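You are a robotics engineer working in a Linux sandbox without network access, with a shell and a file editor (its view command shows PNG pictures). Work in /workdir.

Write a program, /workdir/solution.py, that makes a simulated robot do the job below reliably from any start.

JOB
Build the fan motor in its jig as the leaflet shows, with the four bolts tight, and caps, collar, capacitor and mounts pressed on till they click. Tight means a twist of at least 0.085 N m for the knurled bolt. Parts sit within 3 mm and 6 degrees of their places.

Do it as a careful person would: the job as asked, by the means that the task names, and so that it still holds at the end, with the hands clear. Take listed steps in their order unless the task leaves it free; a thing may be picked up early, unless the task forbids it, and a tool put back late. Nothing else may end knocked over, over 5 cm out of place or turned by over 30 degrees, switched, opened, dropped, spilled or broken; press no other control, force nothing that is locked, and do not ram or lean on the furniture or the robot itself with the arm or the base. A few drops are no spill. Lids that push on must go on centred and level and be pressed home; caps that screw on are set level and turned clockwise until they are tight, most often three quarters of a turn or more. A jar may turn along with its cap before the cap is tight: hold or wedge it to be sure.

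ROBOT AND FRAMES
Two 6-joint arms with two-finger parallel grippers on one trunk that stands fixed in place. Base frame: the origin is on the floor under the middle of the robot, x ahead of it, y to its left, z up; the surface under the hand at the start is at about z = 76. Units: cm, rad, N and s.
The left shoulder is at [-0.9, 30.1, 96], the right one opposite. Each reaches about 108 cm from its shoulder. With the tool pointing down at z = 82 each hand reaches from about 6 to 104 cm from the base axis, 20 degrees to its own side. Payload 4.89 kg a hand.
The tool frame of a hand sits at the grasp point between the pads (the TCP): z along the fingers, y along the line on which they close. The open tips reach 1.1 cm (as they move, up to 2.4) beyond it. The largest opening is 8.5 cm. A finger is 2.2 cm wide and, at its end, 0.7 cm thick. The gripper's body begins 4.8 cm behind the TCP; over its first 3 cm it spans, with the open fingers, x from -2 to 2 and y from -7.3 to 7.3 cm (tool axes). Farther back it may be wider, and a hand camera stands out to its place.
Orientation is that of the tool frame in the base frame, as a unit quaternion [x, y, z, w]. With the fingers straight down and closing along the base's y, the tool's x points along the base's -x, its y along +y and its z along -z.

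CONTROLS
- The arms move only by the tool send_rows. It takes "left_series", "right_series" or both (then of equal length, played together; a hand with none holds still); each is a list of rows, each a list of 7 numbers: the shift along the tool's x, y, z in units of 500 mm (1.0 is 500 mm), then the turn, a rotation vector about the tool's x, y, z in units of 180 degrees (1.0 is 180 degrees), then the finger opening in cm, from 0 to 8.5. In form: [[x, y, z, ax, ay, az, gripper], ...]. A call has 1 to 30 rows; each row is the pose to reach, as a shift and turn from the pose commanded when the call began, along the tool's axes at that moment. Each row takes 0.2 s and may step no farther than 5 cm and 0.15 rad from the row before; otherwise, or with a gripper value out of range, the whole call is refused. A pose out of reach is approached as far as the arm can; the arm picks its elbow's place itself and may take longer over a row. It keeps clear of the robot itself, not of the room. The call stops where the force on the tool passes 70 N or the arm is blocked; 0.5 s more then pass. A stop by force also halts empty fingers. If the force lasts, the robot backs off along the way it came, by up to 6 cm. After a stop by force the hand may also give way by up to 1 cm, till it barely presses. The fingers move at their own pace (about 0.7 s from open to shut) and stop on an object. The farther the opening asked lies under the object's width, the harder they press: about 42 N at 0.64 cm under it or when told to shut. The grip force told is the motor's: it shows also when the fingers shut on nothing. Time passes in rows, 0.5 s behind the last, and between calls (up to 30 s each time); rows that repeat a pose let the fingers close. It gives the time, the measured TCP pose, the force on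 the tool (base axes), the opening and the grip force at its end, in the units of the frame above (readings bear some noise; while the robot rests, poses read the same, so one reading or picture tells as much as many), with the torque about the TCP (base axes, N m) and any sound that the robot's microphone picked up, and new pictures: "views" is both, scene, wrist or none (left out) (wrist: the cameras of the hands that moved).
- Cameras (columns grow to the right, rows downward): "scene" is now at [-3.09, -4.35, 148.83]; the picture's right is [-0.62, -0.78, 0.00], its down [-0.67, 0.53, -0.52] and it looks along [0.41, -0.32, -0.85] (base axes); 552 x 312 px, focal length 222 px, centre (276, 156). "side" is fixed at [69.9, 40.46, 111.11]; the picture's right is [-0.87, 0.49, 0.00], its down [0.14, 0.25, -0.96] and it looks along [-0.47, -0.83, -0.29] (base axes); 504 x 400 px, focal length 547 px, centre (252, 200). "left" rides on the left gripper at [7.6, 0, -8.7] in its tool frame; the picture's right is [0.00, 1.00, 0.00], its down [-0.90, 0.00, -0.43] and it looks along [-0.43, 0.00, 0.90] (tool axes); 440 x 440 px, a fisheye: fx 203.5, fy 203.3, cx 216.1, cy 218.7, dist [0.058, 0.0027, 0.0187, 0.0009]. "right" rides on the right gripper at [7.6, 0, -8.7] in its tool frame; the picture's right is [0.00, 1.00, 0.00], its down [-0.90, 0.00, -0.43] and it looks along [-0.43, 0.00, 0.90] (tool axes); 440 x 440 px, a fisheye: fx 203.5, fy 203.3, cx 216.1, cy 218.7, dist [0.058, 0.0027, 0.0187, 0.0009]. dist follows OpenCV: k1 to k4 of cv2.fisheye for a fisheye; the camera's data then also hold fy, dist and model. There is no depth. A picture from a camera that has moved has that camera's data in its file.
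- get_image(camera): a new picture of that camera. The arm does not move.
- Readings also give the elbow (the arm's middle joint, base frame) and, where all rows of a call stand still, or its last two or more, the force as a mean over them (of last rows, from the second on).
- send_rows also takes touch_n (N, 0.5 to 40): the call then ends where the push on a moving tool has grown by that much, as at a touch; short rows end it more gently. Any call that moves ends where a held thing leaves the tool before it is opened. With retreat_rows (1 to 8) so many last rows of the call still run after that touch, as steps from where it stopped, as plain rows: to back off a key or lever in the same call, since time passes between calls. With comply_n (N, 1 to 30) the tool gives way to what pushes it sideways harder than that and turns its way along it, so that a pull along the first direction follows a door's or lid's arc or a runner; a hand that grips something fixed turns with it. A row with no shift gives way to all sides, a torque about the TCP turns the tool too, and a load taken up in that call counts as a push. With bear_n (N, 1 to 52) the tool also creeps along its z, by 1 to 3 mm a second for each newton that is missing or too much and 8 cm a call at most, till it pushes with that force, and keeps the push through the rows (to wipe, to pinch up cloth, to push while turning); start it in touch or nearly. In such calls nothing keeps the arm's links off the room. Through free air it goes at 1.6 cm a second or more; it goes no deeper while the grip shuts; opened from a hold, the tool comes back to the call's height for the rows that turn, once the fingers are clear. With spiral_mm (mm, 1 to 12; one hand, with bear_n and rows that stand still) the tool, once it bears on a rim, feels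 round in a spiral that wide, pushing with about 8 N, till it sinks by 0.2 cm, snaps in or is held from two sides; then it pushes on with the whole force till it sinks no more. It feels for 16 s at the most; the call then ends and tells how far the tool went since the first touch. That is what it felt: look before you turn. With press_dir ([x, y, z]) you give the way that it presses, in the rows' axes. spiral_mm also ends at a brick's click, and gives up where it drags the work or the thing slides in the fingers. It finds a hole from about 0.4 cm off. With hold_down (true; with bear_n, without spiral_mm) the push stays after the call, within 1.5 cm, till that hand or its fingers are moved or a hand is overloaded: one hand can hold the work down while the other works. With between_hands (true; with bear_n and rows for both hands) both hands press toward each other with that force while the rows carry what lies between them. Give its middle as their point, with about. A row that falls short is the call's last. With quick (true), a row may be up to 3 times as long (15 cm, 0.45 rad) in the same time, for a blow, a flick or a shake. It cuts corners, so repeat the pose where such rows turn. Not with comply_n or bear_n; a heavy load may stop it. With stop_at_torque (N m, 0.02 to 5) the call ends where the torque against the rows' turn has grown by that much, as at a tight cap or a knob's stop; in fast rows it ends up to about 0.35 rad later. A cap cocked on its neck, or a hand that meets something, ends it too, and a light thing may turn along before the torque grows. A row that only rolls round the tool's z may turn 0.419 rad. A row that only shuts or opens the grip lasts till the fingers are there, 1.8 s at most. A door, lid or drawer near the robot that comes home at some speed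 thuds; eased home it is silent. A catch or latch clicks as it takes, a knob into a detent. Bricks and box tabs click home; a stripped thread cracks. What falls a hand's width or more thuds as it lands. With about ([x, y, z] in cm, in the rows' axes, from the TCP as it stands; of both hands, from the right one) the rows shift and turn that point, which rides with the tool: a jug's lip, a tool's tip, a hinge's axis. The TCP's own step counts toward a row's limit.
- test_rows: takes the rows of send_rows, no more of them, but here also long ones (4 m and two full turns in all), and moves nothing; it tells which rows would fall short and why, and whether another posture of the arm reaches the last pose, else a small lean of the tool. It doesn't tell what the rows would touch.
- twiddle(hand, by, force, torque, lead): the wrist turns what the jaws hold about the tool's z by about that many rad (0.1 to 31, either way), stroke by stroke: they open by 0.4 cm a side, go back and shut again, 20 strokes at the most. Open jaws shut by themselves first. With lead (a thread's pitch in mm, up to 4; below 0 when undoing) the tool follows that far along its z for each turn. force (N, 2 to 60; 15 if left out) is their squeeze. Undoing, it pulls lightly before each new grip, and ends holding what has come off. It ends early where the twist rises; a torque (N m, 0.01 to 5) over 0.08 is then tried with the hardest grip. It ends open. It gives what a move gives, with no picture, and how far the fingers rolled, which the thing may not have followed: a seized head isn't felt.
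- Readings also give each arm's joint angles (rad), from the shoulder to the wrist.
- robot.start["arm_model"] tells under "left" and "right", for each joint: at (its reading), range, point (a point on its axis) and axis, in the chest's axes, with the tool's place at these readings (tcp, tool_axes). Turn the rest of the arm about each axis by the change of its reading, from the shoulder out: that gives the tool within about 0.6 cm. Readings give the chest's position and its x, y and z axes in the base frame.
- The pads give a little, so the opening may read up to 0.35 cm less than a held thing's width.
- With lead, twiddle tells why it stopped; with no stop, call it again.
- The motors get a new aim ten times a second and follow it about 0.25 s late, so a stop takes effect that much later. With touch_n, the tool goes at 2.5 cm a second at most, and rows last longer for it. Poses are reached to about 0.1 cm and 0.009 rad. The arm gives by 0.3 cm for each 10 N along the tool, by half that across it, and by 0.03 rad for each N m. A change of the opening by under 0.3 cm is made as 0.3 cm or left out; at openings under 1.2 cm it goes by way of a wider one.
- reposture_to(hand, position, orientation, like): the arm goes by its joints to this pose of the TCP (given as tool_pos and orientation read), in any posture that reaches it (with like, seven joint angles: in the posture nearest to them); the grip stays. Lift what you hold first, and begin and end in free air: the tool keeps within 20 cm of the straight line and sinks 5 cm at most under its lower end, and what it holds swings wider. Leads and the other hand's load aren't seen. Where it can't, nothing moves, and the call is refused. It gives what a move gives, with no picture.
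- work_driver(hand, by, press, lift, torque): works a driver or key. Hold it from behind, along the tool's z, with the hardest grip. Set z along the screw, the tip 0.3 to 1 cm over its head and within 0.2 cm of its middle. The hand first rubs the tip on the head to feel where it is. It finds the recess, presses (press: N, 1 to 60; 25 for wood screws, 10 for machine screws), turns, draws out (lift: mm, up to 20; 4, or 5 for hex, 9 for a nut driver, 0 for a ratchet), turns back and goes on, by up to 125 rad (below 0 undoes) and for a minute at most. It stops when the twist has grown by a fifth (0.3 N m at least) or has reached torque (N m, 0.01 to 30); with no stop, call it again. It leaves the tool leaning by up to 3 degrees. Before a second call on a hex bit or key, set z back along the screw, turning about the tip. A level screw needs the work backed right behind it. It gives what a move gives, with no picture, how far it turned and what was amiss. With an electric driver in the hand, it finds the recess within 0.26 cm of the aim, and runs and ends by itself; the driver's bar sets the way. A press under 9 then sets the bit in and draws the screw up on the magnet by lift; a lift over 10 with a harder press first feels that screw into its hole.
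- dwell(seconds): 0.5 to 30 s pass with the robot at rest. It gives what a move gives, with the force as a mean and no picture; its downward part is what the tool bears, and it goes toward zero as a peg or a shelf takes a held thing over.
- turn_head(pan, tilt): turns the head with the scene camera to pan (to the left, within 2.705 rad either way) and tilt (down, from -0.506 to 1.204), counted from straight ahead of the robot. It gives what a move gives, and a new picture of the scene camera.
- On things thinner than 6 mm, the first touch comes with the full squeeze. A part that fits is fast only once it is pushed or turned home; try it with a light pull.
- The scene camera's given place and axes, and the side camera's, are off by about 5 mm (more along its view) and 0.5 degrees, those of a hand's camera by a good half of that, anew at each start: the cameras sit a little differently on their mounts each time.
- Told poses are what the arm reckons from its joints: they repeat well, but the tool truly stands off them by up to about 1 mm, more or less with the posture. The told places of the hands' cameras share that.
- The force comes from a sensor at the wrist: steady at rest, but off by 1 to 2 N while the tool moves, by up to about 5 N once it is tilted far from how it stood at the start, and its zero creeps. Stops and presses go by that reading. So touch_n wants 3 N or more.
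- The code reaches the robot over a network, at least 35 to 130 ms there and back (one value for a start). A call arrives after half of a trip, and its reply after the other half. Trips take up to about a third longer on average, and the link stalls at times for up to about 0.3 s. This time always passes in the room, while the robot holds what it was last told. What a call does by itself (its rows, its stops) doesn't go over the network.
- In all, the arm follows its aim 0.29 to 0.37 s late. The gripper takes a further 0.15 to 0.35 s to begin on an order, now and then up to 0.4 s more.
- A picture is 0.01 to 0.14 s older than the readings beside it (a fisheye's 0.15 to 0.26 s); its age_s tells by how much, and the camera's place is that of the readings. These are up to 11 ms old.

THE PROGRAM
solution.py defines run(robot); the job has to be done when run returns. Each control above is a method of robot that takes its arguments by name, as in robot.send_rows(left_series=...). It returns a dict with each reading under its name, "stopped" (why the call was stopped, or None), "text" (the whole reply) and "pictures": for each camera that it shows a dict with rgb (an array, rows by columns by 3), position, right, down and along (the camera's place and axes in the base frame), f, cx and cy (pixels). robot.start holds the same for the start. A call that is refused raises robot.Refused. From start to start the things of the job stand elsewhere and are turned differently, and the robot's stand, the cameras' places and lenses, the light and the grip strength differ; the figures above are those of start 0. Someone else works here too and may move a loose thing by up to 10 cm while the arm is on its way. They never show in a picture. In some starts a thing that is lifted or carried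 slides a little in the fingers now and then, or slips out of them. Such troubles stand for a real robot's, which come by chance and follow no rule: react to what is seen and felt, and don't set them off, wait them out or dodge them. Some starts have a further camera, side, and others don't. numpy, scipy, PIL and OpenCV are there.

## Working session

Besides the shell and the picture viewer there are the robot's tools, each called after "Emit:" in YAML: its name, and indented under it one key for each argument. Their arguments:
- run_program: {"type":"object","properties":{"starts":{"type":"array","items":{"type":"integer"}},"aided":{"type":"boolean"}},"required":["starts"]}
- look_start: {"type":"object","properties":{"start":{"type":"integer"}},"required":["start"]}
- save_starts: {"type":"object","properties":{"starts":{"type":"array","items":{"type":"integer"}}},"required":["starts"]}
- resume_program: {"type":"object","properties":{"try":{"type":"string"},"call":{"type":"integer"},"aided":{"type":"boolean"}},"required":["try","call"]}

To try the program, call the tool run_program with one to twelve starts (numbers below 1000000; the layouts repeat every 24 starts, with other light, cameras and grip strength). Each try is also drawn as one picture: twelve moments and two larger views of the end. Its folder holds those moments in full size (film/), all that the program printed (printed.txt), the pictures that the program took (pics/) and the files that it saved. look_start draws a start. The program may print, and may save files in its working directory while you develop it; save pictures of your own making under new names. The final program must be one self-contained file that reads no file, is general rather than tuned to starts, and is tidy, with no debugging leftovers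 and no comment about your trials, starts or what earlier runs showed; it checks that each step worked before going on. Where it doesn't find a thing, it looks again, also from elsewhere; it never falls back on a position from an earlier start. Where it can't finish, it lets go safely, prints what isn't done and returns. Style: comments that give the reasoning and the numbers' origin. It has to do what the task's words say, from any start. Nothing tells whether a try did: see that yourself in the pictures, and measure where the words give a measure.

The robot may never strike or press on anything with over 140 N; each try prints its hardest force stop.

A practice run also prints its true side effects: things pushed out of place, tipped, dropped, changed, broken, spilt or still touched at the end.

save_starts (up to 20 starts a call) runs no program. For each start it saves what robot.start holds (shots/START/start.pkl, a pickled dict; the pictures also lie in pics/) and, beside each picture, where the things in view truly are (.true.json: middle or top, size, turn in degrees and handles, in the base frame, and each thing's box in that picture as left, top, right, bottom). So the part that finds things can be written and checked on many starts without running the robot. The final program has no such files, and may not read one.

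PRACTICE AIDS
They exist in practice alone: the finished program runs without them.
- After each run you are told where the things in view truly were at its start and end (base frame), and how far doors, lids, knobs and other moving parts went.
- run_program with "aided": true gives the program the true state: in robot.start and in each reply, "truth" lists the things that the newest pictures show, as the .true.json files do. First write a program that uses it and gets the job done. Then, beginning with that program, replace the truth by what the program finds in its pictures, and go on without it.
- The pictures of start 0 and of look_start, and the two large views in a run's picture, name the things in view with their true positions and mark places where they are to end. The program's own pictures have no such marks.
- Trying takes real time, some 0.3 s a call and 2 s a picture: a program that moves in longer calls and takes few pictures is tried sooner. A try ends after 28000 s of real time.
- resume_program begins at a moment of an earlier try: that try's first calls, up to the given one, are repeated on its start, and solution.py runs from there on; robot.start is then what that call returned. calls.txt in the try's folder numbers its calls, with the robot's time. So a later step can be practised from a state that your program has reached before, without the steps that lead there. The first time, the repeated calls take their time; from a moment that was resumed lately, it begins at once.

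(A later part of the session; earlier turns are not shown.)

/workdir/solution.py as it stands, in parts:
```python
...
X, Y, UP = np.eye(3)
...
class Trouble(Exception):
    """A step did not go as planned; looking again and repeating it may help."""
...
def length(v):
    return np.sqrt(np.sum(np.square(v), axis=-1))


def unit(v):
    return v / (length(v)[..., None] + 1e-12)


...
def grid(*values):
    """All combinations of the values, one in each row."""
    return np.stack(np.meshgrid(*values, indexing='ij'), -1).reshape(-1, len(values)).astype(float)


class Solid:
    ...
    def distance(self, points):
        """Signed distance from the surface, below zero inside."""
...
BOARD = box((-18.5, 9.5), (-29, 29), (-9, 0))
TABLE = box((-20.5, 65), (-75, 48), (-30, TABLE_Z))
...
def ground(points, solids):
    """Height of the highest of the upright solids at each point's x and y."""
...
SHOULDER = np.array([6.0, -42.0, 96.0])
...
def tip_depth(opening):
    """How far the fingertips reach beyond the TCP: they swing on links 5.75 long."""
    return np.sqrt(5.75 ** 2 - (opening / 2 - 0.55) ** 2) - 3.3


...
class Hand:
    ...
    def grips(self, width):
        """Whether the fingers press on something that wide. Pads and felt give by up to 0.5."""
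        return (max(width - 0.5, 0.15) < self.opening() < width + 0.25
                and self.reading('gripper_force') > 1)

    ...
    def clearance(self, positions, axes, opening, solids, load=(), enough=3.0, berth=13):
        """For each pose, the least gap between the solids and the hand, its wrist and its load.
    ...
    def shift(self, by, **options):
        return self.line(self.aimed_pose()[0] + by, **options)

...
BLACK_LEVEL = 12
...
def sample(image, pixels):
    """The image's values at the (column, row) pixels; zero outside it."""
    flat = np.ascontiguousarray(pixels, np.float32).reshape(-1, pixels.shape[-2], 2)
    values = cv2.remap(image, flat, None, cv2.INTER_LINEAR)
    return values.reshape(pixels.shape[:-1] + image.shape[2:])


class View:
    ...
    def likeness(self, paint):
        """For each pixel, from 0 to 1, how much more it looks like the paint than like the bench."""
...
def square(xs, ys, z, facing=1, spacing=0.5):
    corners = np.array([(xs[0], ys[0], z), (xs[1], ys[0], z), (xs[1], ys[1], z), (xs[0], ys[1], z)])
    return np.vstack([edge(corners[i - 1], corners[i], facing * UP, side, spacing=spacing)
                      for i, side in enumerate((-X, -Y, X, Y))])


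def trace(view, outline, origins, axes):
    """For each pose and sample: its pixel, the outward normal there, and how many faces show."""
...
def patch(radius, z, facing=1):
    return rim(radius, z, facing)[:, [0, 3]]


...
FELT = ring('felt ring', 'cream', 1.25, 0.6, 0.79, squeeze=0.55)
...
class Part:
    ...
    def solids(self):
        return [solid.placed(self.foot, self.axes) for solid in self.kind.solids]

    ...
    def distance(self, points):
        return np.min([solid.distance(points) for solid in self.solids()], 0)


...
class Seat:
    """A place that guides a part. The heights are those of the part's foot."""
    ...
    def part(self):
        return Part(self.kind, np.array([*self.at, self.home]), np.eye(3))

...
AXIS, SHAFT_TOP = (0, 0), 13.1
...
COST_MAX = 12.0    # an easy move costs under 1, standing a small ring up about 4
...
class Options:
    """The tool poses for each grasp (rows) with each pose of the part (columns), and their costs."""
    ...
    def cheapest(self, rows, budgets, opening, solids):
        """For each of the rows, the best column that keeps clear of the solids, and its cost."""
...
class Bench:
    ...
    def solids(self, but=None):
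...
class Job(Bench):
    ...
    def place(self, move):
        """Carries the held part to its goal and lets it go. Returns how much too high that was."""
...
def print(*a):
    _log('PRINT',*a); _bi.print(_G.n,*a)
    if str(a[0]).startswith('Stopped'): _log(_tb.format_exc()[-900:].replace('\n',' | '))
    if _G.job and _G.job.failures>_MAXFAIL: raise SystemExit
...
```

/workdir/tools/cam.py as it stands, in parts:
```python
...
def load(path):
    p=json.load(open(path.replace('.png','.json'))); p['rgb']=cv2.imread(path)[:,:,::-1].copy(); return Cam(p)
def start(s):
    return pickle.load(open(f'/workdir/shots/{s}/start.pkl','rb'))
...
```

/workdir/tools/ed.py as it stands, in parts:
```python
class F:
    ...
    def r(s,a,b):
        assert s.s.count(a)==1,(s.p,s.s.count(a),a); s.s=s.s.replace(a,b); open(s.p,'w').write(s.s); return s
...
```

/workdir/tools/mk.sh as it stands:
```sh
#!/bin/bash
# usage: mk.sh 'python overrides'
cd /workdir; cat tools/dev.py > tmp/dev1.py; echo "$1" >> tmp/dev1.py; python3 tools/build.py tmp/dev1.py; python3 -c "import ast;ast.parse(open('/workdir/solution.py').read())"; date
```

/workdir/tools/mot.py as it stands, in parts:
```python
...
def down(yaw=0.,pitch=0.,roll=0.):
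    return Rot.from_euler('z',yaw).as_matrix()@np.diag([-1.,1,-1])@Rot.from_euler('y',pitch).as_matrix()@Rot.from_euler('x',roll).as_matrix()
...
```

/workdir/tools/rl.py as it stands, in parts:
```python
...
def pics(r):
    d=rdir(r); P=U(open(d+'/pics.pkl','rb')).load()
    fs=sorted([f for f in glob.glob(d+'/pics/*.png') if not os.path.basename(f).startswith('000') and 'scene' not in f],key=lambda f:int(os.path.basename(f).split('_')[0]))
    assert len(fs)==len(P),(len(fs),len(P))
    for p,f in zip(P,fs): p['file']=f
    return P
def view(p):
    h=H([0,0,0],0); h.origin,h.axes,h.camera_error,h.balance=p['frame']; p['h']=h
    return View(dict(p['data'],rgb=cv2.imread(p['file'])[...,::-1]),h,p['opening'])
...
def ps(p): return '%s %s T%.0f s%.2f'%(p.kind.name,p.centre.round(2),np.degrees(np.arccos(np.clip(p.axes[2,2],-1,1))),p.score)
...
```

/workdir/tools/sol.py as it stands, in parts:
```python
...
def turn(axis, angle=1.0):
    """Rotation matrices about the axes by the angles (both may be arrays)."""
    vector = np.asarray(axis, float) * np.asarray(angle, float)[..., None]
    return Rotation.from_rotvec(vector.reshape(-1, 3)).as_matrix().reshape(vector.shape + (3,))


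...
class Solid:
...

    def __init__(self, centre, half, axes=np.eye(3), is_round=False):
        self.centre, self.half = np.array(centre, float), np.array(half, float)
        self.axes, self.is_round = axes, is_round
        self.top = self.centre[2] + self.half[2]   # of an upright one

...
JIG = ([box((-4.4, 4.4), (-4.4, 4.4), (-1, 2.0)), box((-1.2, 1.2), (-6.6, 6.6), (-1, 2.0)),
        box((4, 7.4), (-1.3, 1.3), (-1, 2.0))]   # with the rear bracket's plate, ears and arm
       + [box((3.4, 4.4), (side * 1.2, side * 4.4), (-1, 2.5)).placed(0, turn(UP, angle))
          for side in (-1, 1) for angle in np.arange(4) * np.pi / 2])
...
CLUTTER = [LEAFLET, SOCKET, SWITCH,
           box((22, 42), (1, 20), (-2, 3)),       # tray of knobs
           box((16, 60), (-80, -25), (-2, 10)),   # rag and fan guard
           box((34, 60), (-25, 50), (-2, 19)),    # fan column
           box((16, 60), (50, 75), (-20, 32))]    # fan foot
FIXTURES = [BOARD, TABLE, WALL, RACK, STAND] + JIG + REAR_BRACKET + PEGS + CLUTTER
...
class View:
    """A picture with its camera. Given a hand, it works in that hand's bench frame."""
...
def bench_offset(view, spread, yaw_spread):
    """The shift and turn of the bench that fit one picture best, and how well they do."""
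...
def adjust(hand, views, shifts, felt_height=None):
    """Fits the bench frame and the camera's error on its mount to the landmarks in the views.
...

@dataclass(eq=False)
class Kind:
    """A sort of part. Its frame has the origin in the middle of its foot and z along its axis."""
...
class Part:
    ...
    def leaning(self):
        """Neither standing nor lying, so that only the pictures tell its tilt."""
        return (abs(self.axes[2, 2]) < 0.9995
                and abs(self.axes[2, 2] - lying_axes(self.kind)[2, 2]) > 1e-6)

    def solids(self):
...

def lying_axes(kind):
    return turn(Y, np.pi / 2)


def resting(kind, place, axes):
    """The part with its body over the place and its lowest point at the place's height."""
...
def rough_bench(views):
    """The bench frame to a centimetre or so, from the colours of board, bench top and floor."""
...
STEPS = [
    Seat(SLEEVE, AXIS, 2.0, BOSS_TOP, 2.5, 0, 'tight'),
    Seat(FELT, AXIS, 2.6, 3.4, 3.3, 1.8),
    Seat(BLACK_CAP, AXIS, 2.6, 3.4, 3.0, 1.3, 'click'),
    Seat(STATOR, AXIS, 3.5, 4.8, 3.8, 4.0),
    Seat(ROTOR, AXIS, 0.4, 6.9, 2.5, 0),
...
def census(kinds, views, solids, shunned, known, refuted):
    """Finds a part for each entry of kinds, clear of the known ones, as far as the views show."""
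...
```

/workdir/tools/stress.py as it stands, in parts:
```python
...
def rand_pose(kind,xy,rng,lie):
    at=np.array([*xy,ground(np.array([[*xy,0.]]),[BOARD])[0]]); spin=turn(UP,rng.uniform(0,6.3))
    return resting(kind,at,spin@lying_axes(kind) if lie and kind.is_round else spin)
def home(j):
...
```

```bash
cd /workdir && grep -h -B1 "left the tool" runs/037*/log.txt | cut -c1-260 | head -70; ls runs/037_start144
```

```text
206 412  pick right c0.1 L0/0 op1.0 held [0.   0.   1.35] to [0.  0.  5.7] T0
212 423     send_rows {} stopped in row 3 (right hand): the held thing left the tool; the commanded pose is now the measured one
213 424 PRINT Trying again: stopped in row 3 (right hand): the held thing left the tool; the commanded pose is now the measured one.
--
264 530    w 1.48 37.9 miss [ 0.02  0.   -0.  ]
265 533     send_rows {} heard: thud stopped in row 14 (right hand): the held thing left the tool; the commanded pose is now the measured one
266 534     send_rows {} heard: thud, thud, thud
266 534 PRINT Trying again: stopped in row 14 (right hand): the held thing left the tool; the commanded pose is now the measured one.
--
286 569    push 45 0.19,0.01,3.30/0,1,22/1.12 0.10,-0.02,3.09/0,1,30/1.17 0.04,-0.01,2.54/-0,0,31/1.03 0.04,-0.03,2.45/-0,0,37/1.08 -0.05,0.02,1.49/0,-0,28/0.97 0.00,-0.02,1.09/-0,1,32/0.97 0.05,-0.02,0.58/-0,1,30/0.99 -0.02,-0.03,0.11/1,0,31/0.99 0.04,0.02,-0
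288 571     send_rows {} stopped in row 3 (right hand): the held thing left the tool; the commanded pose is now the measured one
--
463 1047    bear (10, 0) [ 0.05 -0.04  8.8 ] [ 0.14 -0.33  6.  ] 2.11
465 1050     send_rows {'touch_n': 4} stopped in row 1 (right hand): the held thing left the tool; the commanded pose is now the measured one
--
469 1058    touch False foot [-8.48 12.53  0.58] [ 0.28 -0.14  1.1 ] 2.11
471 1060 PRINT Trying again: stopped in row 1 (right hand): the held thing left the tool; the commanded pose is now the measured one.
--
270 551    push 45 0.11,-0.02,3.28/0,-0,20/1.16 0.11,0.00,2.58/-1,-0,22/0.97 0.06,0.00,2.35/0,-1,29/0.97 -0.04,-0.01,1.00/0,0,17/0.84 -0.01,-0.03,0.13/0,-1,16/0.84 0.01,-0.03,-0.05/-5,-1,28/0.84
272 553     send_rows {} stopped in row 3 (right hand): the held thing left the tool; the commanded pose is now the measured one
--
419 942    w 1.32 27.8 miss [-0.04  0.    0.02]
420 944     send_rows {} stopped in row 8 (right hand): the held thing left the tool; the commanded pose is now the measured one
421 946 PRINT Trying again: stopped in row 8 (right hand): the held thing left the tool; the commanded pose is now the measured one.
--
74 162  pick right c0.1 L0/0 op1.0 held [0.  0.  0.1] to [0.  0.  2.6] T0
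80 171     send_rows {} stopped in row 2 (right hand): the held thing left the tool; the commanded pose is now the measured one
--
248 470    push 45 0.08,-0.02,2.97/-0,0,15/1.08 0.08,0.01,2.12/-0,-0,15/1.08 -0.02,0.01,1.20/0,0,16/1.08 -0.00,0.00,0.40/-0,-0,16/1.08 0.08,-0.03,-0.20/-1,0,23/1.37
250 472     send_rows {} stopped in row 4 (right hand): the held thing left the tool; the commanded pose is now the measured one
--
383 830    w 1.31 30.2 miss [-0.    0.    0.06]
384 832     send_rows {} stopped in row 7 (right hand): the held thing left the tool; the commanded pose is now the measured one
385 833 PRINT Trying again: stopped in row 7 (right hand): the held thing left the tool; the commanded pose is now the measured one.
--
131 264    w 6.19 40.4 miss [0.04 0.   0.02]
132 266     send_rows {} stopped in row 5 (right hand): the held thing left the tool; the commanded pose is now the measured one
133 267 PRINT Trying again: stopped in row 5 (right hand): the held thing left the tool; the commanded pose is now the measured one.
--
322 649  pick right c0.8 L15/15 op1.0 held [-0.5   0.    1.28] to [0.  0.  5.7] T0
329 666     send_rows {} stopped in row 3 (right hand): the held thing left the tool; the commanded pose is now the measured one
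330 667 PRINT Trying again: stopped in row 3 (right hand): the held thing left the tool; the commanded pose is now the measured one.
--
409 815    push 45 0.06,-0.05,3.37/-0,-0,20/0.92 0.10,-0.04,3.18/-1,-0,29/0.92 0.01,0.02,2.59/-0,-0,28/0.92 -0.02,0.01,1.94/-1,-0,28/0.95 0.02,0.01,1.41/-2,0,29/0.95 0.02,0.02,0.96/-2,0,29/0.95 0.03,-0.04,0.41/-2,2,29/0.95 -0.02,0.02,-0.05/-3,-0,31/0.95
411 816     send_rows {} stopped in row 1 (right hand): the held thing left the tool; the commanded pose is now the measured one
--
82 195  pick left c0.1 L0/0 op1.0 held [0.  0.  0.1] to [0.  0.  2.6] T0
88 204     send_rows {} stopped in row 2 (left hand): the held thing left the tool; the commanded pose is now the measured one
89 206     send_rows {} stopped in row 1 (left hand): the held thing left the tool; the commanded pose is now the measured one
--
283 569    bear (20,) [-0.   -0.05  9.59] [ 0.67  0.56 12.29] 0.78
285 571     send_rows {} stopped in row 4 (left hand): the held thing left the tool; the commanded pose is now the measured one
--
488 1156  pick left c0.1 L0/0 op1.0 held [0.  0.  0.1] to [0.  0.  8.8] T0
494 1165     send_rows {} stopped in row 2 (left hand): the held thing left the tool; the commanded pose is now the measured one
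496 1168    w 2.15 6.6 miss [0.04 0.   0.02]
497 1170     send_rows {} stopped in row 10 (left hand): the held thing left the tool; the commanded pose is now the measured one
498 1172 PRINT Trying again: stopped in row 10 (left hand): the held thing left the tool; the commanded pose is now the measured one.
--
530 1237  pick left c3.3 L60/30 op1.0 held [-0.15  0.   -0.04] to [-8.5 12.5  0.8] T0
535 1249     send_rows {} stopped in row 2 (left hand): the held thing left the tool; the commanded pose is now the measured one
536 1250     send_rows {} stopped in row 1 (left hand): the held thing left the tool; the commanded pose is now the measured one
--
544 1263  pick left c0.6 L0/0 op1.0 held [-0.3  0.   0.1] to [0.  0.  8.8] T0
549 1272     send_rows {} stopped in row 2 (left hand): the held thing left the tool; the commanded pose is now the measured one
550 1274     send_rows {} stopped in row 1 (left hand): the held thing left the tool; the commanded pose is now the measured one
551 1275     send_rows {} stopped in row 2 (left hand): the held thing left the tool; the commanded pose is now the measured one
552 1276 PRINT Trying again: stopped in row 2 (left hand): the held thing left the tool; the commanded pose is now the measured one.
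--
571 1315  pick left c0.6 L0/0 op1.0 held [-0.3  0.   0.1] to [0.  0.  8.8] T0
calls.txt
film
film.png
log.txt
pics
pics.pkl
printed.txt
solution.py
state_143.pkl
state_163.pkl
state_183.pkl
state_201.pkl
state_253.pkl
state_30.pkl
state_54.pkl
state_71.pkl
state_96.pkl
```

```bash
cd /workdir && tools/S 13 "037*" . 150 | grep -v inhand | sed 's/; the commanded.*//; s/^\([0-9]*\) [0-9]* */\1 /; s/  */ /g' | cut -c1-125
```

```text
== 037_start144
== 037_start145
452 exam felt ring [-8.49 18.52 1.1 ] T0 s1.31 TRUE[0.04 0.09 0.02] T0
452 pick right c0.1 L0/0 op1.0 held [0. 0. 0.1] to [0. 0. 8.8] T0
459 w 2.11 6.8 miss [0.01 0. 0.04]
462 touch True foot [ 0.03 -0.04 9.51] [ 0.57 -0.42 0.5 ] 2.11
463 bear (10, 0) [ 0.05 -0.04 8.8 ] [ 0.14 -0.33 6. ] 2.11
465 send_rows {'touch_n': 4} stopped in row 1 (right hand): the held thing left the tool
469 touch False foot [-8.48 12.53 0.58] [ 0.28 -0.14 1.1 ] 2.11
471 PRINT Trying again: stopped in row 1 (right hand): the held thing left the tool
473 exam felt ring [-8.44 12.63 1.1 ] T0 s1.32 TRUE[0.01 0.03 0.02] T0
473 pick right c0.3 L0/0 op1.0 held [0. 0. 0.1] to [0. 0. 8.8] T0
479 w 2.11 8.2 miss [0.04 0. 0.03]
482 touch True foot [ 0.06 -0. 9.55] [ 0.14 -0.71 1.9 ] 2.11
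483 bear (10, 0) [ 0.09 -0. 9.26] [-0.35 -0.3 7.09] 2.09
485 touch True foot [ 0.08 -0.04 9.18] [ 0.42 -0.28 1.5 ] 2.11
489 touch True tips [0.04 0.01 9.35] [ 0.07 -0.07 2.8 ] 1.8
== 037_start147
509 exam felt ring [-8.41 18.49 1.1 ] T0 s1.29 TRUE[-0.17 0.07 0.06] T0
509 pick right c0.1 L0/0 op1.0 held [0. 0. 0.1] to [0. 0. 8.8] T0
516 w 2.16 9.1 miss [0.01 0. 0.04]
519 touch True foot [ 0.07 -0.01 9.46] [-0.07 -0.35 1.3 ] 2.16
523 touch True tips [-0.02 0.03 9.35] [-0.07 -0.21 1.7 ] 1.81
== 037_start151
476 exam felt ring [-8.35 18.53 1.1 ] T0 s1.31 TRUE[-0.09 0.04 0.02] T0
476 pick right c0.1 L0/0 op1.0 held [0. 0. 0.1] to [0. 0. 8.8] T0
484 PRINT Trying again: the fingers shut to 1.99 cm on the felt ring.
486 exam felt ring [-8.34 18.6 1.1 ] T0 s1.32 TRUE[-0.11 -0.03 0.02] T0
486 pick right c0.5 L0/0 op1.0 held [0. 0. 0.2] to [0. 0. 8.8] T0
492 w 2.13 9.9 miss [-0.02 0. -0.02]
495 touch True foot [ 0.04 -0.03 9.5 ] [0.36 0.63 0.6 ] 2.13
496 bear (10, 0) [ 0.07 -0.05 9.46] [0.36 0.34 8.39] 2.13
498 touch True foot [ 0.09 -0.04 9.23] [0.07 0.21 0.6 ] 2.13
502 touch True tips [0. 0.05 9.34] [-0.21 0.35 1.6 ] 1.77
== 037_start155
576 exam felt ring [-8.45 18.5 1.1 ] T0 s1.34 TRUE[-0.02 0.01 0.02] T0
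576 pick right c0.1 L0/0 op1.0 held [0. 0. 0.1] to [0. 0. 8.8] T0
583 w 2.16 9.1 miss [-0.05 0. -0.03]
586 touch True foot [0.06 0.04 9.54] [-0.49 -0.07 0.7 ] 2.16
587 bear (10, 0) [ 0.04 -0.02 8.9 ] [-2.05 0.11 5.74] 2.13
589 touch False foot [0.04 0.01 8.75] [-1.34 -0.21 4.3 ] 2.16
593 touch True tips [0.02 0.04 9.4 ] [-0.64 0.07 0.8 ] 1.79
== 037_start156
488 exam felt ring [-8.48 18.46 1.1 ] T0 s1.33 TRUE[0.04 0.06 0.03] T0
488 pick left c0.1 L0/0 op1.0 held [0. 0. 0.1] to [0. 0. 8.8] T0
494 send_rows {} stopped in row 2 (left hand): the held thing left the tool
496 w 2.15 6.6 miss [0.04 0. 0.02]
497 send_rows {} stopped in row 10 (left hand): the held thing left the tool
498 PRINT Trying again: stopped in row 10 (left hand): the held thing left the tool
515 STOCK 6 / 6 capac(1,18 T90 1.25) | brass(-9,-12 T0 1.14) | felt (-10,18 T90 1.01) | colla(-1,13 T0 1.37) | rubbe(-16,-6 T
521 exam felt ring [-10.44 17.57 1.25] T90 s1.11 TRUE[0.09 0.03 0.08] T90
521 pick left c3.1 L45/45 op1.0 held [-0.21 0. -0.09] to [-8.5 12.5 0.8] T0
523 PRINT Trying again: the felt ring has moved.
530 exam felt ring [-10.42 17.56 1.25] T90 s0.99 TRUE[0.07 0.04 0.08] T90
530 pick left c3.3 L60/30 op1.0 held [-0.15 0. -0.04] to [-8.5 12.5 0.8] T0
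535 send_rows {} stopped in row 2 (left hand): the held thing left the tool
536 send_rows {} stopped in row 1 (left hand): the held thing left the tool
537 w 2.11 7.8 miss [-0. 0. -0.01]
540 touch True foot [-8.5 12.5 0.87] [ 2.4 1.13 -0.3 ] 2.11
544 exam felt ring [-8.59 12.46 1.1 ] T0 s1.23 TRUE[0.08 0.05 0.03] T0
544 pick left c0.6 L0/0 op1.0 held [-0.3 0. 0.1] to [0. 0. 8.8] T0
549 send_rows {} stopped in row 2 (left hand): the held thing left the tool
550 send_rows {} stopped in row 1 (left hand): the held thing left the tool
551 send_rows {} stopped in row 2 (left hand): the held thing left the tool
552 PRINT Trying again: stopped in row 2 (left hand): the held thing left the tool
569 STOCK 6 / 6 capac(1,18 T90 1.20) | brass(-9,-12 T0 1.29) | felt (-9,13 T0 1.25) | colla(-1,13 T0 1.37) | rubbe(-16,-6 T0 
571 exam felt ring [-8.55 12.42 1.1 ] T0 s1.24 TRUE[0.12 0.02 0.03] T0
571 pick left c0.6 L0/0 op1.0 held [-0.3 0. 0.1] to [0. 0. 8.8] T0
576 send_rows {} stopped in row 2 (left hand): the held thing left the tool
579 PRINT Trying again: the fingers shut to 2.92 cm on the felt ring.
581 exam felt ring [-8.55 12.5 1.1 ] T0 s1.21 TRUE[0.12 0.08 0.03] T0
581 pick left c0.7 L0/0 op1.0 held [-0.3 0. 0.1] to [0. 0. 8.8] T0
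586 send_rows {} stopped in row 2 (left hand): the held thing left the tool
588 w 2.15 6.6 miss [0. 0. 0.01]
591 touch True foot [-0.04 -0. 9.47] [1.34 0.21 0.6 ] 2.15
595 touch True tips [-0.02 -0.02 9.38] [1.13 0.99 2.5 ] 1.81
== 037_start158
443 exam felt ring [-8.49 18.48 1.1 ] T0 s1.25 TRUE[-0.09 0.02 -0. ] T0
443 pick left c0.1 L0/0 op1.0 held [0. 0. 0.1] to [0. 0. 8.8] T0
450 w 2.16 7.0 miss [-0.01 0. -0.03]
453 touch True foot [ 0.02 -0.06 9.43] [0.2 0.5 0.5] 2.13
457 touch True tips [-0.02 -0.01 9.36] [ 0.5 -0.2 0.8] 1.79
== 037_start160
399 exam felt ring [-8.48 18.45 1.1 ] T0 s1.32 TRUE[-0.02 -0. 0.05] T0
399 pick right c0.1 L0/0 op1.0 held [0. 0. 0.1] to [0. 0. 8.8] T0
405 send_rows {} stopped in row 2 (right hand): the held thing left the tool
407 w 2.13 9.2 miss [0.02 0. 0. ]
410 touch True foot [ 0.04 -0.01 9.48] [ 1.27 -0.42 0.3 ] 2.13
414 touch True tips [-0.03 0.03 9.41] [1.2 0.21 1. ] 1.8
== 037_start161
440 exam felt ring [-8.45 18.51 1.1 ] T0 s1.33 TRUE[0. 0.08 0.04] T0
440 pick left c0.1 L0/0 op1.0 held [0. 0. 0.1] to [0. 0. 8.8] T0
447 w 2.2 7.7 miss [-0.05 0. -0. ]
450 touch True foot [ 0. -0.01 9.47] [0.35 0.07 0.6 ] 2.2
454 touch True tips [0.03 0.01 9.39] [ 0.21 -0.21 1.1 ] 1.83
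== 037_start163
386 exam felt ring [-8.4 18.49 1.1 ] T0 s1.33 TRUE[-0.02 0.12 0.13] T0
386 pick right c0.1 L0/0 op1.0 held [0. 0. 0.1] to [0. 0. 8.8] T0
393 w 2.18 5.5 miss [0.04 0. 0.01]
396 touch True foot [ 0.05 -0.01 9.31] [-0.14 0.14 0.4 ] 2.18
400 touch True tips [ 0.03 -0.02 9.37] [ 0.07 -0.21 1. ] 1.84
== 037_start165
542 exam felt ring [-8.53 18.49 1.1 ] T0 s1.33 TRUE[-0.01 0.07 -0.03] T0
542 pick left c0.1 L0/0 op1.0 held [0. 0. 0.1] to [0. 0. 8.8] T0
549 w 2.16 8.1 miss [-0.04 0. 0.04]
552 touch True foot [ 0.07 -0.03 9.55] [1.34 0.78 2.2 ] 2.16
553 bear (10, 0) [ 0.07 -0.12 9.37] [1.48 1.05 8.04] 2.16
555 touch True foot [ 0.07 -0.08 9.31] [1.34 1.06 1.9 ] 2.16
559 touch True tips [0.03 0.05 9.39] [1.13 0.28 1.5 ] 1.8
== 037_start166
421 exam felt ring [-8.53 18.4 1.1 ] T0 s1.30 TRUE[-0.02 0.06 0.04] T0
421 pick left c0.1 L0/0 op1.0 held [0. 0. 0.1] to [0. 0. 8.8] T0
428 w 2.2 6.4 miss [-0.04 0. 0.04]
431 touch True foot [ 0.03 -0.03 9.45] [-0.21 -0.21 0.6 ] 2.2
435 touch True tips [0.02 0.01 9.34] [-0.14 -0. 2. ] 1.76
```

```bash
cd /workdir && cat tools/ed.py tools/build.py; awk 'length>100{print FILENAME": "FNR": "length": "$0}' src/*.py
```

```text
class F:
    def __init__(s,n):
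        import glob; s.p=glob.glob('/workdir/src/%s*'%n)[0] if n[0].isdigit() else '/workdir/'+n; s.s=open(s.p).read()
    def r(s,a,b):
        assert s.s.count(a)==1,(s.p,s.s.count(a),a); s.s=s.s.replace(a,b); open(s.p,'w').write(s.s); return s
    def between(s,a,b,new):
        i=s.s.index(a); j=s.s.index(b,i) if b else len(s.s); s.s=s.s[:i]+new+s.s[j:]; open(s.p,'w').write(s.s); return s
import glob,sys
src='\n\n'.join(open(f).read() for f in sorted(glob.glob('/workdir/src/[0-9]*.py')))
open('/workdir/tools/sol.py','w').write(src)
if len(sys.argv)>1:
    open('/workdir/solution.py','w').write(src+('' if sys.argv[1]=='final' else '\n\n'+open(sys.argv[1]).read()))
src/30_view.py: 68: 102:             scale = angle * (1 + square * (k1 + square * (k2 + square * (k3 + square * k4)))) / radius
src/30_view.py: 93: 103:             red, green, blue = cv2.split(np.log((self.rgb - BLACK_LEVEL) * self.balance + BLACK_LEVEL))
src/30_view.py: 101: 101:         """For each pixel, from 0 to 1, how much more it looks like the paint than like the bench."""
src/40_outline.py: 42: 102:     sight = np.einsum('ni,nij->nj', view.position - origins, axes).astype(np.float32)[:, None] - place
src/40_outline.py: 124: 101:             pixels, normals, faces = (a[0] for a in trace(view, marks, shift[None], np.eye(3)[None]))
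src/45_parts.py: 91: 103:                           [((*at, 2.4), UP) for at in grid((-2.7, -2.2, 2.2, 2.7), (-3.27, 3.27))]]))],
src/45_parts.py: 148: 101:         spill = np.sum(border * sample(view.likeness(kind.patches[0][0]), pixels + 2.5 * normals), 1)
src/45_parts.py: 152: 105:             facing = np.sum(unit(view.position - places) * (surface[:, 1] @ axes.transpose(0, 2, 1)), -1)
src/45_parts.py: 211: 101:     for at in grid(place[:1], place[1:2], np.unique(ground(place + (reach + 0.3) * around, solids))):
src/50_look.py: 41: 105:                     chosen = chosen[hand.clearance(positions[chosen], axes[chosen], width, solids) > 1.5]
src/50_look.py: 54: 102:     pattern = np.eye(3, dtype=np.float32)[(TABLE.distance(plan) < 0) * 1 + (BOARD.distance(plan) < 0)]
src/60_plan.py: 91: 104:     positions = kind.height / 2 * UP + np.outer(across, Y) + np.outer(depth - tip_depth(kind.height), X)
src/60_plan.py: 96: 101:     """The tool poses for each grasp (rows) with each pose of the part (columns), and their costs."""
src/60_plan.py: 102: 108:         self.positions = [part.foot for part in self.parts] + np.einsum('aij,gj->gai', part_axes, positions)
src/60_plan.py: 107: 103:         corners = grid((-PAD_HALF_WIDTH, PAD_HALF_WIDTH), (-width / 2, width / 2), (tip_depth(width),))
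src/60_plan.py: 136: 102:                 ahead = axes[good, :, 2] * (tip_depth(self.width) - tip_depth(width))   # as they shut
src/60_plan.py: 165: 101:                 rows = rows[least[rows] + price < 0.85 * bound]   # small gains aren't worth the time
src/70_bench.py: 65: 101:             self.hands.sort(key=lambda hand: (max(length((origin - SHOULDER * hand.mirror)[:2]), 83),
src/80_job.py: 177: 102:             options = Options(hand, -held.foot[None] @ held.axes, held.axes.T[None], move.width, goal)
src/80_job.py: 178: 104:             columns, costs = options.cheapest(np.array([0]), np.array([COST_MAX]), move.opening, solids)
src/80_job.py: 253: 101:             fast |= forces[0] > 40 if seat.fit == 'tight' else any(h.heard_click for h in self.hands)
```

```bash
cd /workdir && tools/S 1 "037*" "touch|bear|PRINT" 150 | sed 's/; the commanded.*//; s/^\([0-9]*\) [0-9]* */\1 /; s/  */ /g' | cut -c1-80 | tr '\n' '|' | sed 's/==/\n==/g'; echo; tools/S 3 "037_start144" . 250
```

```text
== 037_start144|66 touch True foot [-0.04 0.02 3.25] [0.3 0.2 0.5] 2.15|70 touch True tips [ 0.01 -0.04 3.17] [0.3 0.3 0.9] 1.8|
== 037_start145|88 touch True foot [0.04 0. 3.25] [-0.07 0.64 0. ] 2.11|92 touch True tips [-0.04 -0.02 3.16] [-0.14 0.28 1. ] 1.8|
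== 037_start147|90 touch True foot [ 0.04 -0.02 3.25] [-0.71 -0.85 0.1 ] 2.16|94 touch True tips [-0.06 0.03 3.15] [-0.07 -0.64 1.1 ] 1.81|
== 037_start151|85 touch True foot [0.02 0. 3.25] [ 0.35 -0.07 0.3 ] 2.13|89 touch True tips [ 0.02 -0.01 3.2 ] [-0. -0.14 0.6 ] 1.81|
== 037_start155|91 touch True foot [0.02 0.01 3.28] [-0.57 0.14 0.8 ] 2.16|95 touch True tips [-0.04 0.01 3.2 ] [-0.64 -0.07 0.8 ] 1.79|
== 037_start156|93 touch True foot [ 0.03 -0.03 3.29] [0.14 0. 0.1 ] 2.11|97 touch True tips [ 0.01 -0. 3.17] [0.42 0.14 2.7 ] 1.81|
== 037_start158|90 touch True foot [-8.47 12.49 1.07] [-0.1 0.4 1.4] 2.08|92 PRINT Trying again: stopped in row 1 (left hand): the held thing left the too|103 touch True foot [-0.01 -0.07 3.3 ] [0.2 0.2 0.8] 2.16|104 bear (10, 0) [-0.04 -0.04 2.58] [-0.7 0.45 6.15] 2.16|106 touch False foot [-0.04 -0.05 2.53] [-0.9 0.8 8.3] 2.16|110 touch True tips [0.08 0.01 3.15] [-0.2 0.4 1.6] 1.79|
== 037_start160|98 touch True foot [0.04 0.06 3.28] [ 1.42 -0.42 0.7 ] 2.13|102 touch True tips [ 0.03 -0.04 3.17] [ 0.64 -0.21 1.7 ] 1.77|
== 037_start161|85 touch True foot [-0.03 0.02 3.26] [0.71 0.14 0.2 ] 2.2|89 touch True tips [-0.03 0.02 3.21] [0.07 0.21 0.7 ] 1.83|
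== 037_start163|82 touch True foot [ 0.01 -0.03 3.35] [-0.49 0.35 -0.2 ] 2.18|83 bear (10, 0) [ 0.05 -0.01 2.6 ] [-1.55 0.91 6.08] 2.18|85 touch False foot [ 0.03 -0.02 2.57] [-2.4 0.85 7.8 ] 2.18|89 touch True tips [0. 0.02 3.17] [-0.71 -0.14 1.8 ] 1.84|
== 037_start165|93 touch True foot [0.03 0.04 3.3 ] [0.71 0.14 0.7 ] 2.11|94 bear (10, 0) [ 0.04 -0. 3.09] [0.35 0.02 7.9 ] 2.11|96 touch True foot [0.03 0.02 2.99] [0.85 0.42 1.6 ] 2.11|100 touch True tips [0.05 0.01 3.16] [0.35 0.35 0.3 ] 1.75|
== 037_start166|90 touch True foot [0.03 0.02 3.22] [-0.42 -0.14 0.7 ] 2.2|94 touch True tips [-0.03 -0.04 3.17] [-0.35 -0.21 0.3 ] 1.76|
== 037_start144
101 185  exam REFUTED stator [ 3.98 33.52  0.5 ] T0 s1.16
101 185 PRINT Trying again: the stator is no longer where it was seen.
115 206 STOCK 16 / 16 stato(6,41 T0 1.19) | front(7,-12 T0 1.04) | rotor(5,15 T0 0.93) | capac(-10,-3 T90 1.20) | brass(-17,-12 T0 1.32) | bolt(-8,-25 T0 1.25) | bolt(-4,-26 T0 1.19) | bolt(1,-25 T0 1.14) | bolt(5,-25 T0 1.17) | felt (-8,18 T0 1.29) 
119 223  exam stator [ 6.11 41.22  0.5 ] T0 s1.23 TRUE[-0.04  0.06  0.03] T0
119 223  pick right c0.2 L0/0 op1.0 held [0.  0.  0.6] to [0.  0.  3.5] T0
125 234    w 6.2 38.2 miss [-0.04  0.    0.03]
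128 242    inhand TRUE[ 0.02 -0.01 -0.37] T0 w 6.2
129 245    touch True foot [0.04 0.02 4.26] [-0.2  0.1 -4.9] 6.2
130 247    bear (10, 0) [0.04 0.02 4.46] [-0.81  0.35  2.63] 6.2
132 249    touch True foot [-0.01  0.03  3.88] [-0.6  0.7 -2.2] 6.2
133 266     send_rows {'bear_n': 10, 'spiral_mm': 3} the right tool went since the first touch: [-0.11, -0.02, -0.09] stopped in row 8 (right hand): it sank and bears again, or is held from two sides; the commanded pose is now the measured one
133 266    bear (10, 3) [-0.09 -0.    4.37] [ 0.14 -0.71  2.24] 6.2
135 269    touch True foot [-0.12 -0.01  3.81] [-0.1  0.1 -4.9] 6.2
136 274     send_rows {'bear_n': 10, 'spiral_mm': 4} the right tool went since the first touch: [-0.13, -0.1, 0.02] stopped in row 8 (right hand): it sank and bears again, or is held from two sides; the commanded pose is now the measured one
136 274    bear (10, 4) [-0.16 -0.09  4.35] [-0.35 -0.68  3.01] 6.2
138 276    touch True foot [-0.19 -0.1   3.78] [ 0.3  0.2 -4.8] 6.2
142 282    touch True tips [-0.01 -0.02  6.9 ] [0.1 0.1 1.4] 4.05
```

```bash
cd /workdir && cat > tmp/e1.py <<'EOF'
from ed import F
F('20').r('''        """Whether the fingers press on something that wide. Pads and felt give by up to 0.5."""
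        return (max(width - 0.5, 0.15)''','''        """Whether the fingers press on something that wide. Pads and felt give by up to 0.6."""
        return (max(width - 0.6, 0.15)''').r('''                if self.held or 'left the tool' not in stop:
                    raise Trouble(stop)
                # Fingertips that come off a part which they only pressed count as losing it.
''','''                # A loss is also reported when the fingertips come off a part which they only
                # pressed, and when felt gives between them.
                harmless = not self.held or (self.held.kind is FELT and self.grips(FELT.width))
                if not (harmless and 'left the tool' in stop):
                    raise Trouble(stop)
''')
F('55').r("Seat(FELT, AXIS, 2.6, 3.4, 3.3, 1.8)","Seat(FELT, AXIS, 2.6, 3.4, 3.4, 1.8)").r("SHAFT_TOP, 9.5, 1.8","SHAFT_TOP, 9.6, 1.8").r("3.5, 4.8, 3.8, 4.0","3.5, 4.8, 3.95, 4.0")
F('55').r("# Step 1, the rear bracket, already lies in the jig.\n","""# The rear bracket of the first step already lies in the jig. A felt ring is oval in the grip, so it
# is let go on the sleeve's top, where it springs round and slides down.
""")
F('80').r('''            if short < (seat.caught - seat.home if seat else 0.9) and not astray:
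                return short
''','''            # If a spiral has not brought it quite down, it has rather slid down in the fingers.
            if short < max(seat.caught - seat.home if seat else 0.9, 0.7 * (attempt > 1)):
                if not astray:
                    return short
''')
F('80').r('''            if short < max(seat.caught - seat.home if seat else 0.9, 0.7 * (attempt > 1)):
                if not astray:
                    return short
''','''            allowed = max(seat.caught - seat.home if seat else 0.9, 0.7 * (attempt > 1))
            if short < allowed and not astray:
                return short
''')
F('30').r('''            square = angle * angle
            scale = angle * (1 + square * (k1 + square * (k2 + square * (k3 + square * k4)))) / radius
''','''            a2 = angle * angle
            scale = angle * (1 + a2 * (k1 + a2 * (k2 + a2 * (k3 + a2 * k4)))) / radius
''').r('''            red, green, blue = cv2.split(np.log((self.rgb - BLACK_LEVEL) * self.balance + BLACK_LEVEL))
''','''            balanced = (self.rgb - BLACK_LEVEL) * self.balance + BLACK_LEVEL
            red, green, blue = cv2.split(np.log(balanced))
''').r("how much more it looks like the paint than like the bench","how much more like the paint it is than like the bench")
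F('40').r('''    sight = np.einsum('ni,nij->nj', view.position - origins, axes).astype(np.float32)[:, None] - place
''','''    eyes = np.einsum('ni,nij->nj', view.position - origins, axes).astype(np.float32)
    sight = eyes[:, None] - place
''').r('''            pixels, normals, faces = (a[0] for a in trace(view, marks, shift[None], np.eye(3)[None]))
''','''            [pixels], [normals], [faces] = trace(view, marks, shift[None], np.eye(3)[None])
''')
F('45').r('''    [('steel', np.vstack([patch(2.6, 2.5), patch(1.25, 3.1)[::2],
                          [((*at, 2.4), UP) for at in grid((-2.7, -2.2, 2.2, 2.7), (-3.27, 3.27))]]))],
''','''    [('steel', np.vstack([patch(2.6, 2.5), patch(1.25, 3.1)[::2],
                          [(at, UP) for at in grid((-2.7, -2.2, 2.2, 2.7), (-3.27, 3.27), 2.4)]]))],
''').r('''        border = seen * (faces == 1)
        spill = np.sum(border * sample(view.likeness(kind.patches[0][0]), pixels + 2.5 * normals), 1)
''','''        border, outside = seen * (faces == 1), pixels + 2.5 * normals
        spill = np.sum(border * sample(view.likeness(kind.patches[0][0]), outside), 1)
''').r('''            places = feet[:, None] + surface[:, 0] @ axes.transpose(0, 2, 1)
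            facing = np.sum(unit(view.position - places) * (surface[:, 1] @ axes.transpose(0, 2, 1)), -1)
''','''            offsets, outward = (surface[:, i] @ axes.transpose(0, 2, 1) for i in (0, 1))
            places = feet[:, None] + offsets
            facing = np.sum(unit(view.position - places) * outward, -1)
''').r('''    found = []
    for at in grid(place[:1], place[1:2], np.unique(ground(place + (reach + 0.3) * around, solids))):
''','''    found, levels = [], np.unique(ground(place + (reach + 0.3) * around, solids))
    for at in grid(*place[:2], levels):
''')
F('50').r('''                    chosen = chosen[hand.clearance(positions[chosen], axes[chosen], width, solids) > 1.5]
''','''                    gap = hand.clearance(positions[chosen], axes[chosen], width, solids)
                    chosen = chosen[gap > 1.5]
''').r('''    pattern = np.eye(3, dtype=np.float32)[(TABLE.distance(plan) < 0) * 1 + (BOARD.distance(plan) < 0)]
    pattern *= np.float32([0.5, 1, 2])   # the board counts most: the rest is partly covered
''','''    region = (TABLE.distance(plan) < 0) * 1 + (BOARD.distance(plan) < 0)
    # The board counts most: the rest is partly covered.
    pattern = np.diag(np.float32([0.5, 1, 2]))[region]
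''')
F('60').r('''    positions = kind.height / 2 * UP + np.outer(across, Y) + np.outer(depth - tip_depth(kind.height), X)
    return positions, axes,''','''    tips = kind.height / 2 * UP + np.outer(across, Y) + np.outer(depth, X)
    return tips - tip_depth(kind.height) * X, axes,''').r('"""The tool poses for each grasp (rows) with each pose of the part (columns), and their costs."""','"""Tool poses and their costs, for each grasp (rows) with each pose of the part (columns)."""'
).r('''        self.positions = [part.foot for part in self.parts] + np.einsum('aij,gj->gai', part_axes, positions)
''','''        feet = np.array([part.foot for part in self.parts])
        self.positions = feet + np.einsum('aij,gj->gai', part_axes, positions)
''').r("(-width / 2, width / 2), (tip_depth(width),))","(-width / 2, width / 2), tip_depth(width))"
).r('''                ahead = axes[good, :, 2] * (tip_depth(self.width) - tip_depth(width))   # as they shut
''','''                # The fingertips move ahead as they shut.
                ahead = axes[good, :, 2] * (tip_depth(self.width) - tip_depth(width))
''').r("# small gains aren't worth the time","# small gains take too long")
F('70').r('''            self.hands.sort(key=lambda hand: (max(length((origin - SHOULDER * hand.mirror)[:2]), 83),
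                                              hand.name != 'right'))
''','''            self.hands.sort(key=lambda hand: (max(hand.jig_distance(), 83), hand.name != 'right'))
''')
F('20').r('''    def posture(self, position, axes):''','''    def jig_distance(self):
        """The level distance from this arm's shoulder to the motor's axis."""
        return length((self.origin - SHOULDER * self.mirror)[:2])

    def posture(self, position, axes):''')
F('80').r("if length((main.origin - SHOULDER * main.mirror)[:2]) > 60:","if main.jig_distance() > 60:").r('''            options = Options(hand, -held.foot[None] @ held.axes, held.axes.T[None], move.width, goal)
            columns, costs = options.cheapest(np.array([0]), np.array([COST_MAX]), move.opening, solids)
            if np.isfinite(costs[0]):
                move.end, move.seat = options.parts[columns[0]], goal.seat
''','''            options = Options(hand, *grasp, move.width, goal)
            [column], [cost] = options.cheapest(np.r_[0], np.r_[COST_MAX], move.opening, solids)
            if np.isfinite(cost):
                move.end, move.seat = options.parts[column], goal.seat
''').r('''        hand, held, solids = move.hand, move.hand.held, self.solids()
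''','''        hand, held, solids = move.hand, move.hand.held, self.solids()
        grasp = -held.foot[None] @ held.axes, held.axes.T[None]
''').r('''            fast |= forces[0] > 40 if seat.fit == 'tight' else any(h.heard_click for h in self.hands)
''','''            clicked = any(other.heard_click for other in self.hands)
            fast |= forces[0] > 40 if seat.fit == 'tight' else clicked
''').r('''            # The rear sleeve may stick askew, and the rotor with it; 40 N set it square.
            clicked = any(other.heard_click for other in self.hands)
''','''            clicked = any(other.heard_click for other in self.hands)
            # The rear sleeve may stick askew, and the rotor with it; 40 N set it square.
''')
EOF
./py tmp/e1.py && python3 tools/build.py final && awk 'length>100{print FILENAME": "FNR": "length": "$0}' solution.py; cat > tmp/unused.py <<'EOF'
import ast,re,collections
s=open('/workdir/solution.py').read(); t=ast.parse(s)
names=collections.Counter(re.findall(r'[A-Za-z_]\w*',re.sub(r'#.*','',s)))
for n in ast.walk(t):
    if isinstance(n,(ast.FunctionDef,ast.ClassDef)) and names[n.name]<2: print('unused def',n.name)
    if isinstance(n,ast.FunctionDef):
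        st={x.id for x in ast.walk(n) if isinstance(x,ast.Name) and isinstance(x.ctx,ast.Store)}|{a.arg for a in n.args.args}
        ld={x.id for x in ast.walk(n) if isinstance(x,ast.Name) and isinstance(x.ctx,ast.Load)}
        if st-ld-{'_','self'}: print(n.name,st-ld)
for n in t.body:
    if isinstance(n,ast.Assign):
        for x in ast.walk(n.targets[0]):
            if isinstance(x,ast.Name) and names[x.id]<2: print('unused const',x.id)
EOF
python3 tmp/unused.py; timeout 500 ./py tools/stress.py plain 'range(3)'; cat tools/tsurvey.py | head -40; cat tools/rl.py
```

```text
lying_axes {'kind'}
0 | 16s
1 | 21s
2 | 22s
from data import *
TN={BLACK_CAP:'black',BRASS_CAP:'brass'}
def pdots(v,p):
    ax=p.axes
    if p.kind.is_round:
        side=unit(np.cross(ax[:,2],v.position-p.foot)); ax=np.stack([np.cross(side,ax[:,2]),side,ax[:,2]],-1)
    return dots(v,p.kind.outline,p.foot,ax)
def err(p,h,T):
    c=[(length((t['centre']-h.origin)@h.axes-p.centre),t['tilt']) for t in T if TN.get(p.kind,p.kind.name) in t['name']]
    return min(c) if c else (99,0)
if __name__=='__main__':
  for r in runs():
    h,log,T=load(r); vs=[l['view'] for l in log if l['tag'] in('survey',)]+[log[0]['view'],log[5]['view']]; t0=time.time(); out=[]
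    for p in census([s.kind for s in STEPS],vs,FIXTURES,CLUTTER+JIG,[],[]):
        e,tt=err(p,h,T)
        out.append('%s %.2f(%.0f,%.0f T%.0f)'%(p.kind.name[:5],p.score,*p.centre[:2],np.degrees(np.arccos(min(1,p.axes[2,2]))))+('*%.2f/T%d'%(e,tt) if e<2 else ''))
    print(r,len(out),round(time.time()-t0),'s',*out,sep=' | ')
from tsurvey import *
KN={s.kind.name:s.kind for s in STEPS}
class U(pickle.Unpickler):
    def persistent_load(s,n): return KN[n]
def rdir(r): return glob.glob('/workdir/runs/%s*'%r)[0]
def pics(r):
    d=rdir(r); P=U(open(d+'/pics.pkl','rb')).load()
    fs=sorted([f for f in glob.glob(d+'/pics/*.png') if not os.path.basename(f).startswith('000') and 'scene' not in f],key=lambda f:int(os.path.basename(f).split('_')[0]))
    assert len(fs)==len(P),(len(fs),len(P))
    for p,f in zip(P,fs): p['file']=f
    return P
def view(p):
    h=H([0,0,0],0); h.origin,h.axes,h.camera_error,h.balance=p['frame']; p['h']=h
    return View(dict(p['data'],rgb=cv2.imread(p['file'])[...,::-1]),h,p['opening'])
def true(p,name): return [((t['centre']-p['frame'][0])@p['frame'][1],t['tilt'],t['yaw']) for t in p['truth'] if name in t['name']]
def ps(p): return '%s %s T%.0f s%.2f'%(p.kind.name,p.centre.round(2),np.degrees(np.arccos(np.clip(p.axes[2,2],-1,1))),p.score)
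class FakeRobot:
    start={h+k:v for h in ('left_','right_') for k,v in (('tool_pos',[0,0,0]),('orientation',[0,1,0,0]),('grip_width',8.5))}
def job_at(r,n):
    st=U(open(rdir(r)+'/state_%d.pkl'%n,'rb')).load(); j=Job(FakeRobot); Hs={h.name:h for h in j.hands}
    for d in st['hands']: Hs[d['name']].__dict__.update({k:x for k,x in d.items() if k!='body'})
    j.hands=[Hs[d['name']] for d in st['hands']]; j.steps=STEPS[st['i']:]; j.fitted=[x.part() for x in STEPS[:st['i']]]; j.loose=st['loose'] and [Part(*p) for p in st['loose']]
    return j
```

```bash
cd /workdir && cat > tmp/e2.py <<'EOF'
from ed import F
import glob,re
F('45').r('''def lying_axes(kind):
    return turn(Y, np.pi / 2)


''','').r('''@dataclass(eq=False)
class Part:''','''LYING = turn(Y, np.pi / 2)   # the axes of a part on its side


@dataclass(eq=False)
class Part:''').r('''        return (abs(self.axes[2, 2]) < 0.9995
                and abs(self.axes[2, 2] - lying_axes(self.kind)[2, 2]) > 1e-6)
''','''        return 1e-6 < abs(self.axes[2, 2]) < 0.9995
''').r('''is_round=False)


LYING''','''is_round=False)

LYING''')
for f in glob.glob('/workdir/src/*.py')+['/workdir/tools/stress.py']:
    s=open(f).read(); open(f,'w').write(s.replace('lying_axes(kind)','LYING'))
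EOF
./py tmp/e2.py && python3 tools/build.py final && python3 tmp/unused.py; cat > tmp/t1.py <<'EOF'
from rl import *
P=pics('037_start166')
vs=[view(p) for p in P if p['n']<30]
print([(p['n'],p['tag']) for p in P[:16]])
t=time.time()
print([ps(p) for p in census([s.kind for s in STEPS],vs[:7],FIXTURES,CLUTTER+JIG,[],[])],time.time()-t)
h=P[3]['h']; print(adjust(h,vs[1:7],[bench_offset(v,.9,.004)[0][:3] for v in vs[1:7]]))
st=pickle.load(open('/workdir/shots/0/start.pkl','rb'))
print(rough_bench([View(d) for d in st['pictures'].values()]))
EOF
./py tmp/t1.py; ls shots | tr '\n' ' '
```

```text
[(3, ''), (5, ''), (8, ''), (11, ''), (13, ''), (15, ''), (17, ''), (19, 'rotor'), (21, 'rotor'), (23, 'rotor'), (25, 'rotor'), (27, 'rotor'), (29, 'rotor'), (31, 'rotor'), (33, 'rotor'), (40, 'rotor')]
['stator [ 8.47 18.27  1.7 ] T0 s0.92', 'front bracket [  4.03 -14.26   1.55] T0 s0.86', 'rotor [ 6.13 27.94  6.35] T0 s0.83', 'capacitor [-12.82 -25.71   1.2 ] T90 s0.83', 'black cap [-8.1  29.1   0.06] T38 s1.15', 'brass cap [-12.49 -17.23   0.52] T0 s0.87', 'bolt [-1.53 28.79  1.77] T156 s0.75', 'felt ring [-8.29 12.11  1.1 ] T0 s0.90', 'felt ring [-8.32 18.08  1.1 ] T0 s0.88', 'collar [-15.74 -12.27   0.45] T0 s0.95', 'rubber mount [ -6.88 -11.27   0.8 ] T90 s0.88', 'rubber mount [ -2.54 -18.2    0.8 ] T90 s0.87', 'sleeve bearing [-2.71 10.42  0.7 ] T0 s0.85', 'sleeve bearing [-8.08 -2.85  0.7 ] T0 s0.80', 'nylon spacer [-16.52  -4.15   0.75] T90 s0.80', 'fibre washer [-11.65   5.22   1.3 ] T0 s0.79'] 54.07026481628418
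0.38010783592701197
(np.float32(1.1381736), np.float64(0.0), array([ 45. , -37. ,  77.2]))
0 1 10 11 12 13 14 15 16 17 18 19 2 20 21 22 23 24 25 3 30 33 4 45 47 5 6 69 7 71 8 9 
```

```bash
cd /workdir && cp solution.py tmp/final_v1.py && tools/mk.sh '_MAXFAIL=99; _INHAND=False'
```

```text
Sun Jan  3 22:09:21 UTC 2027
```

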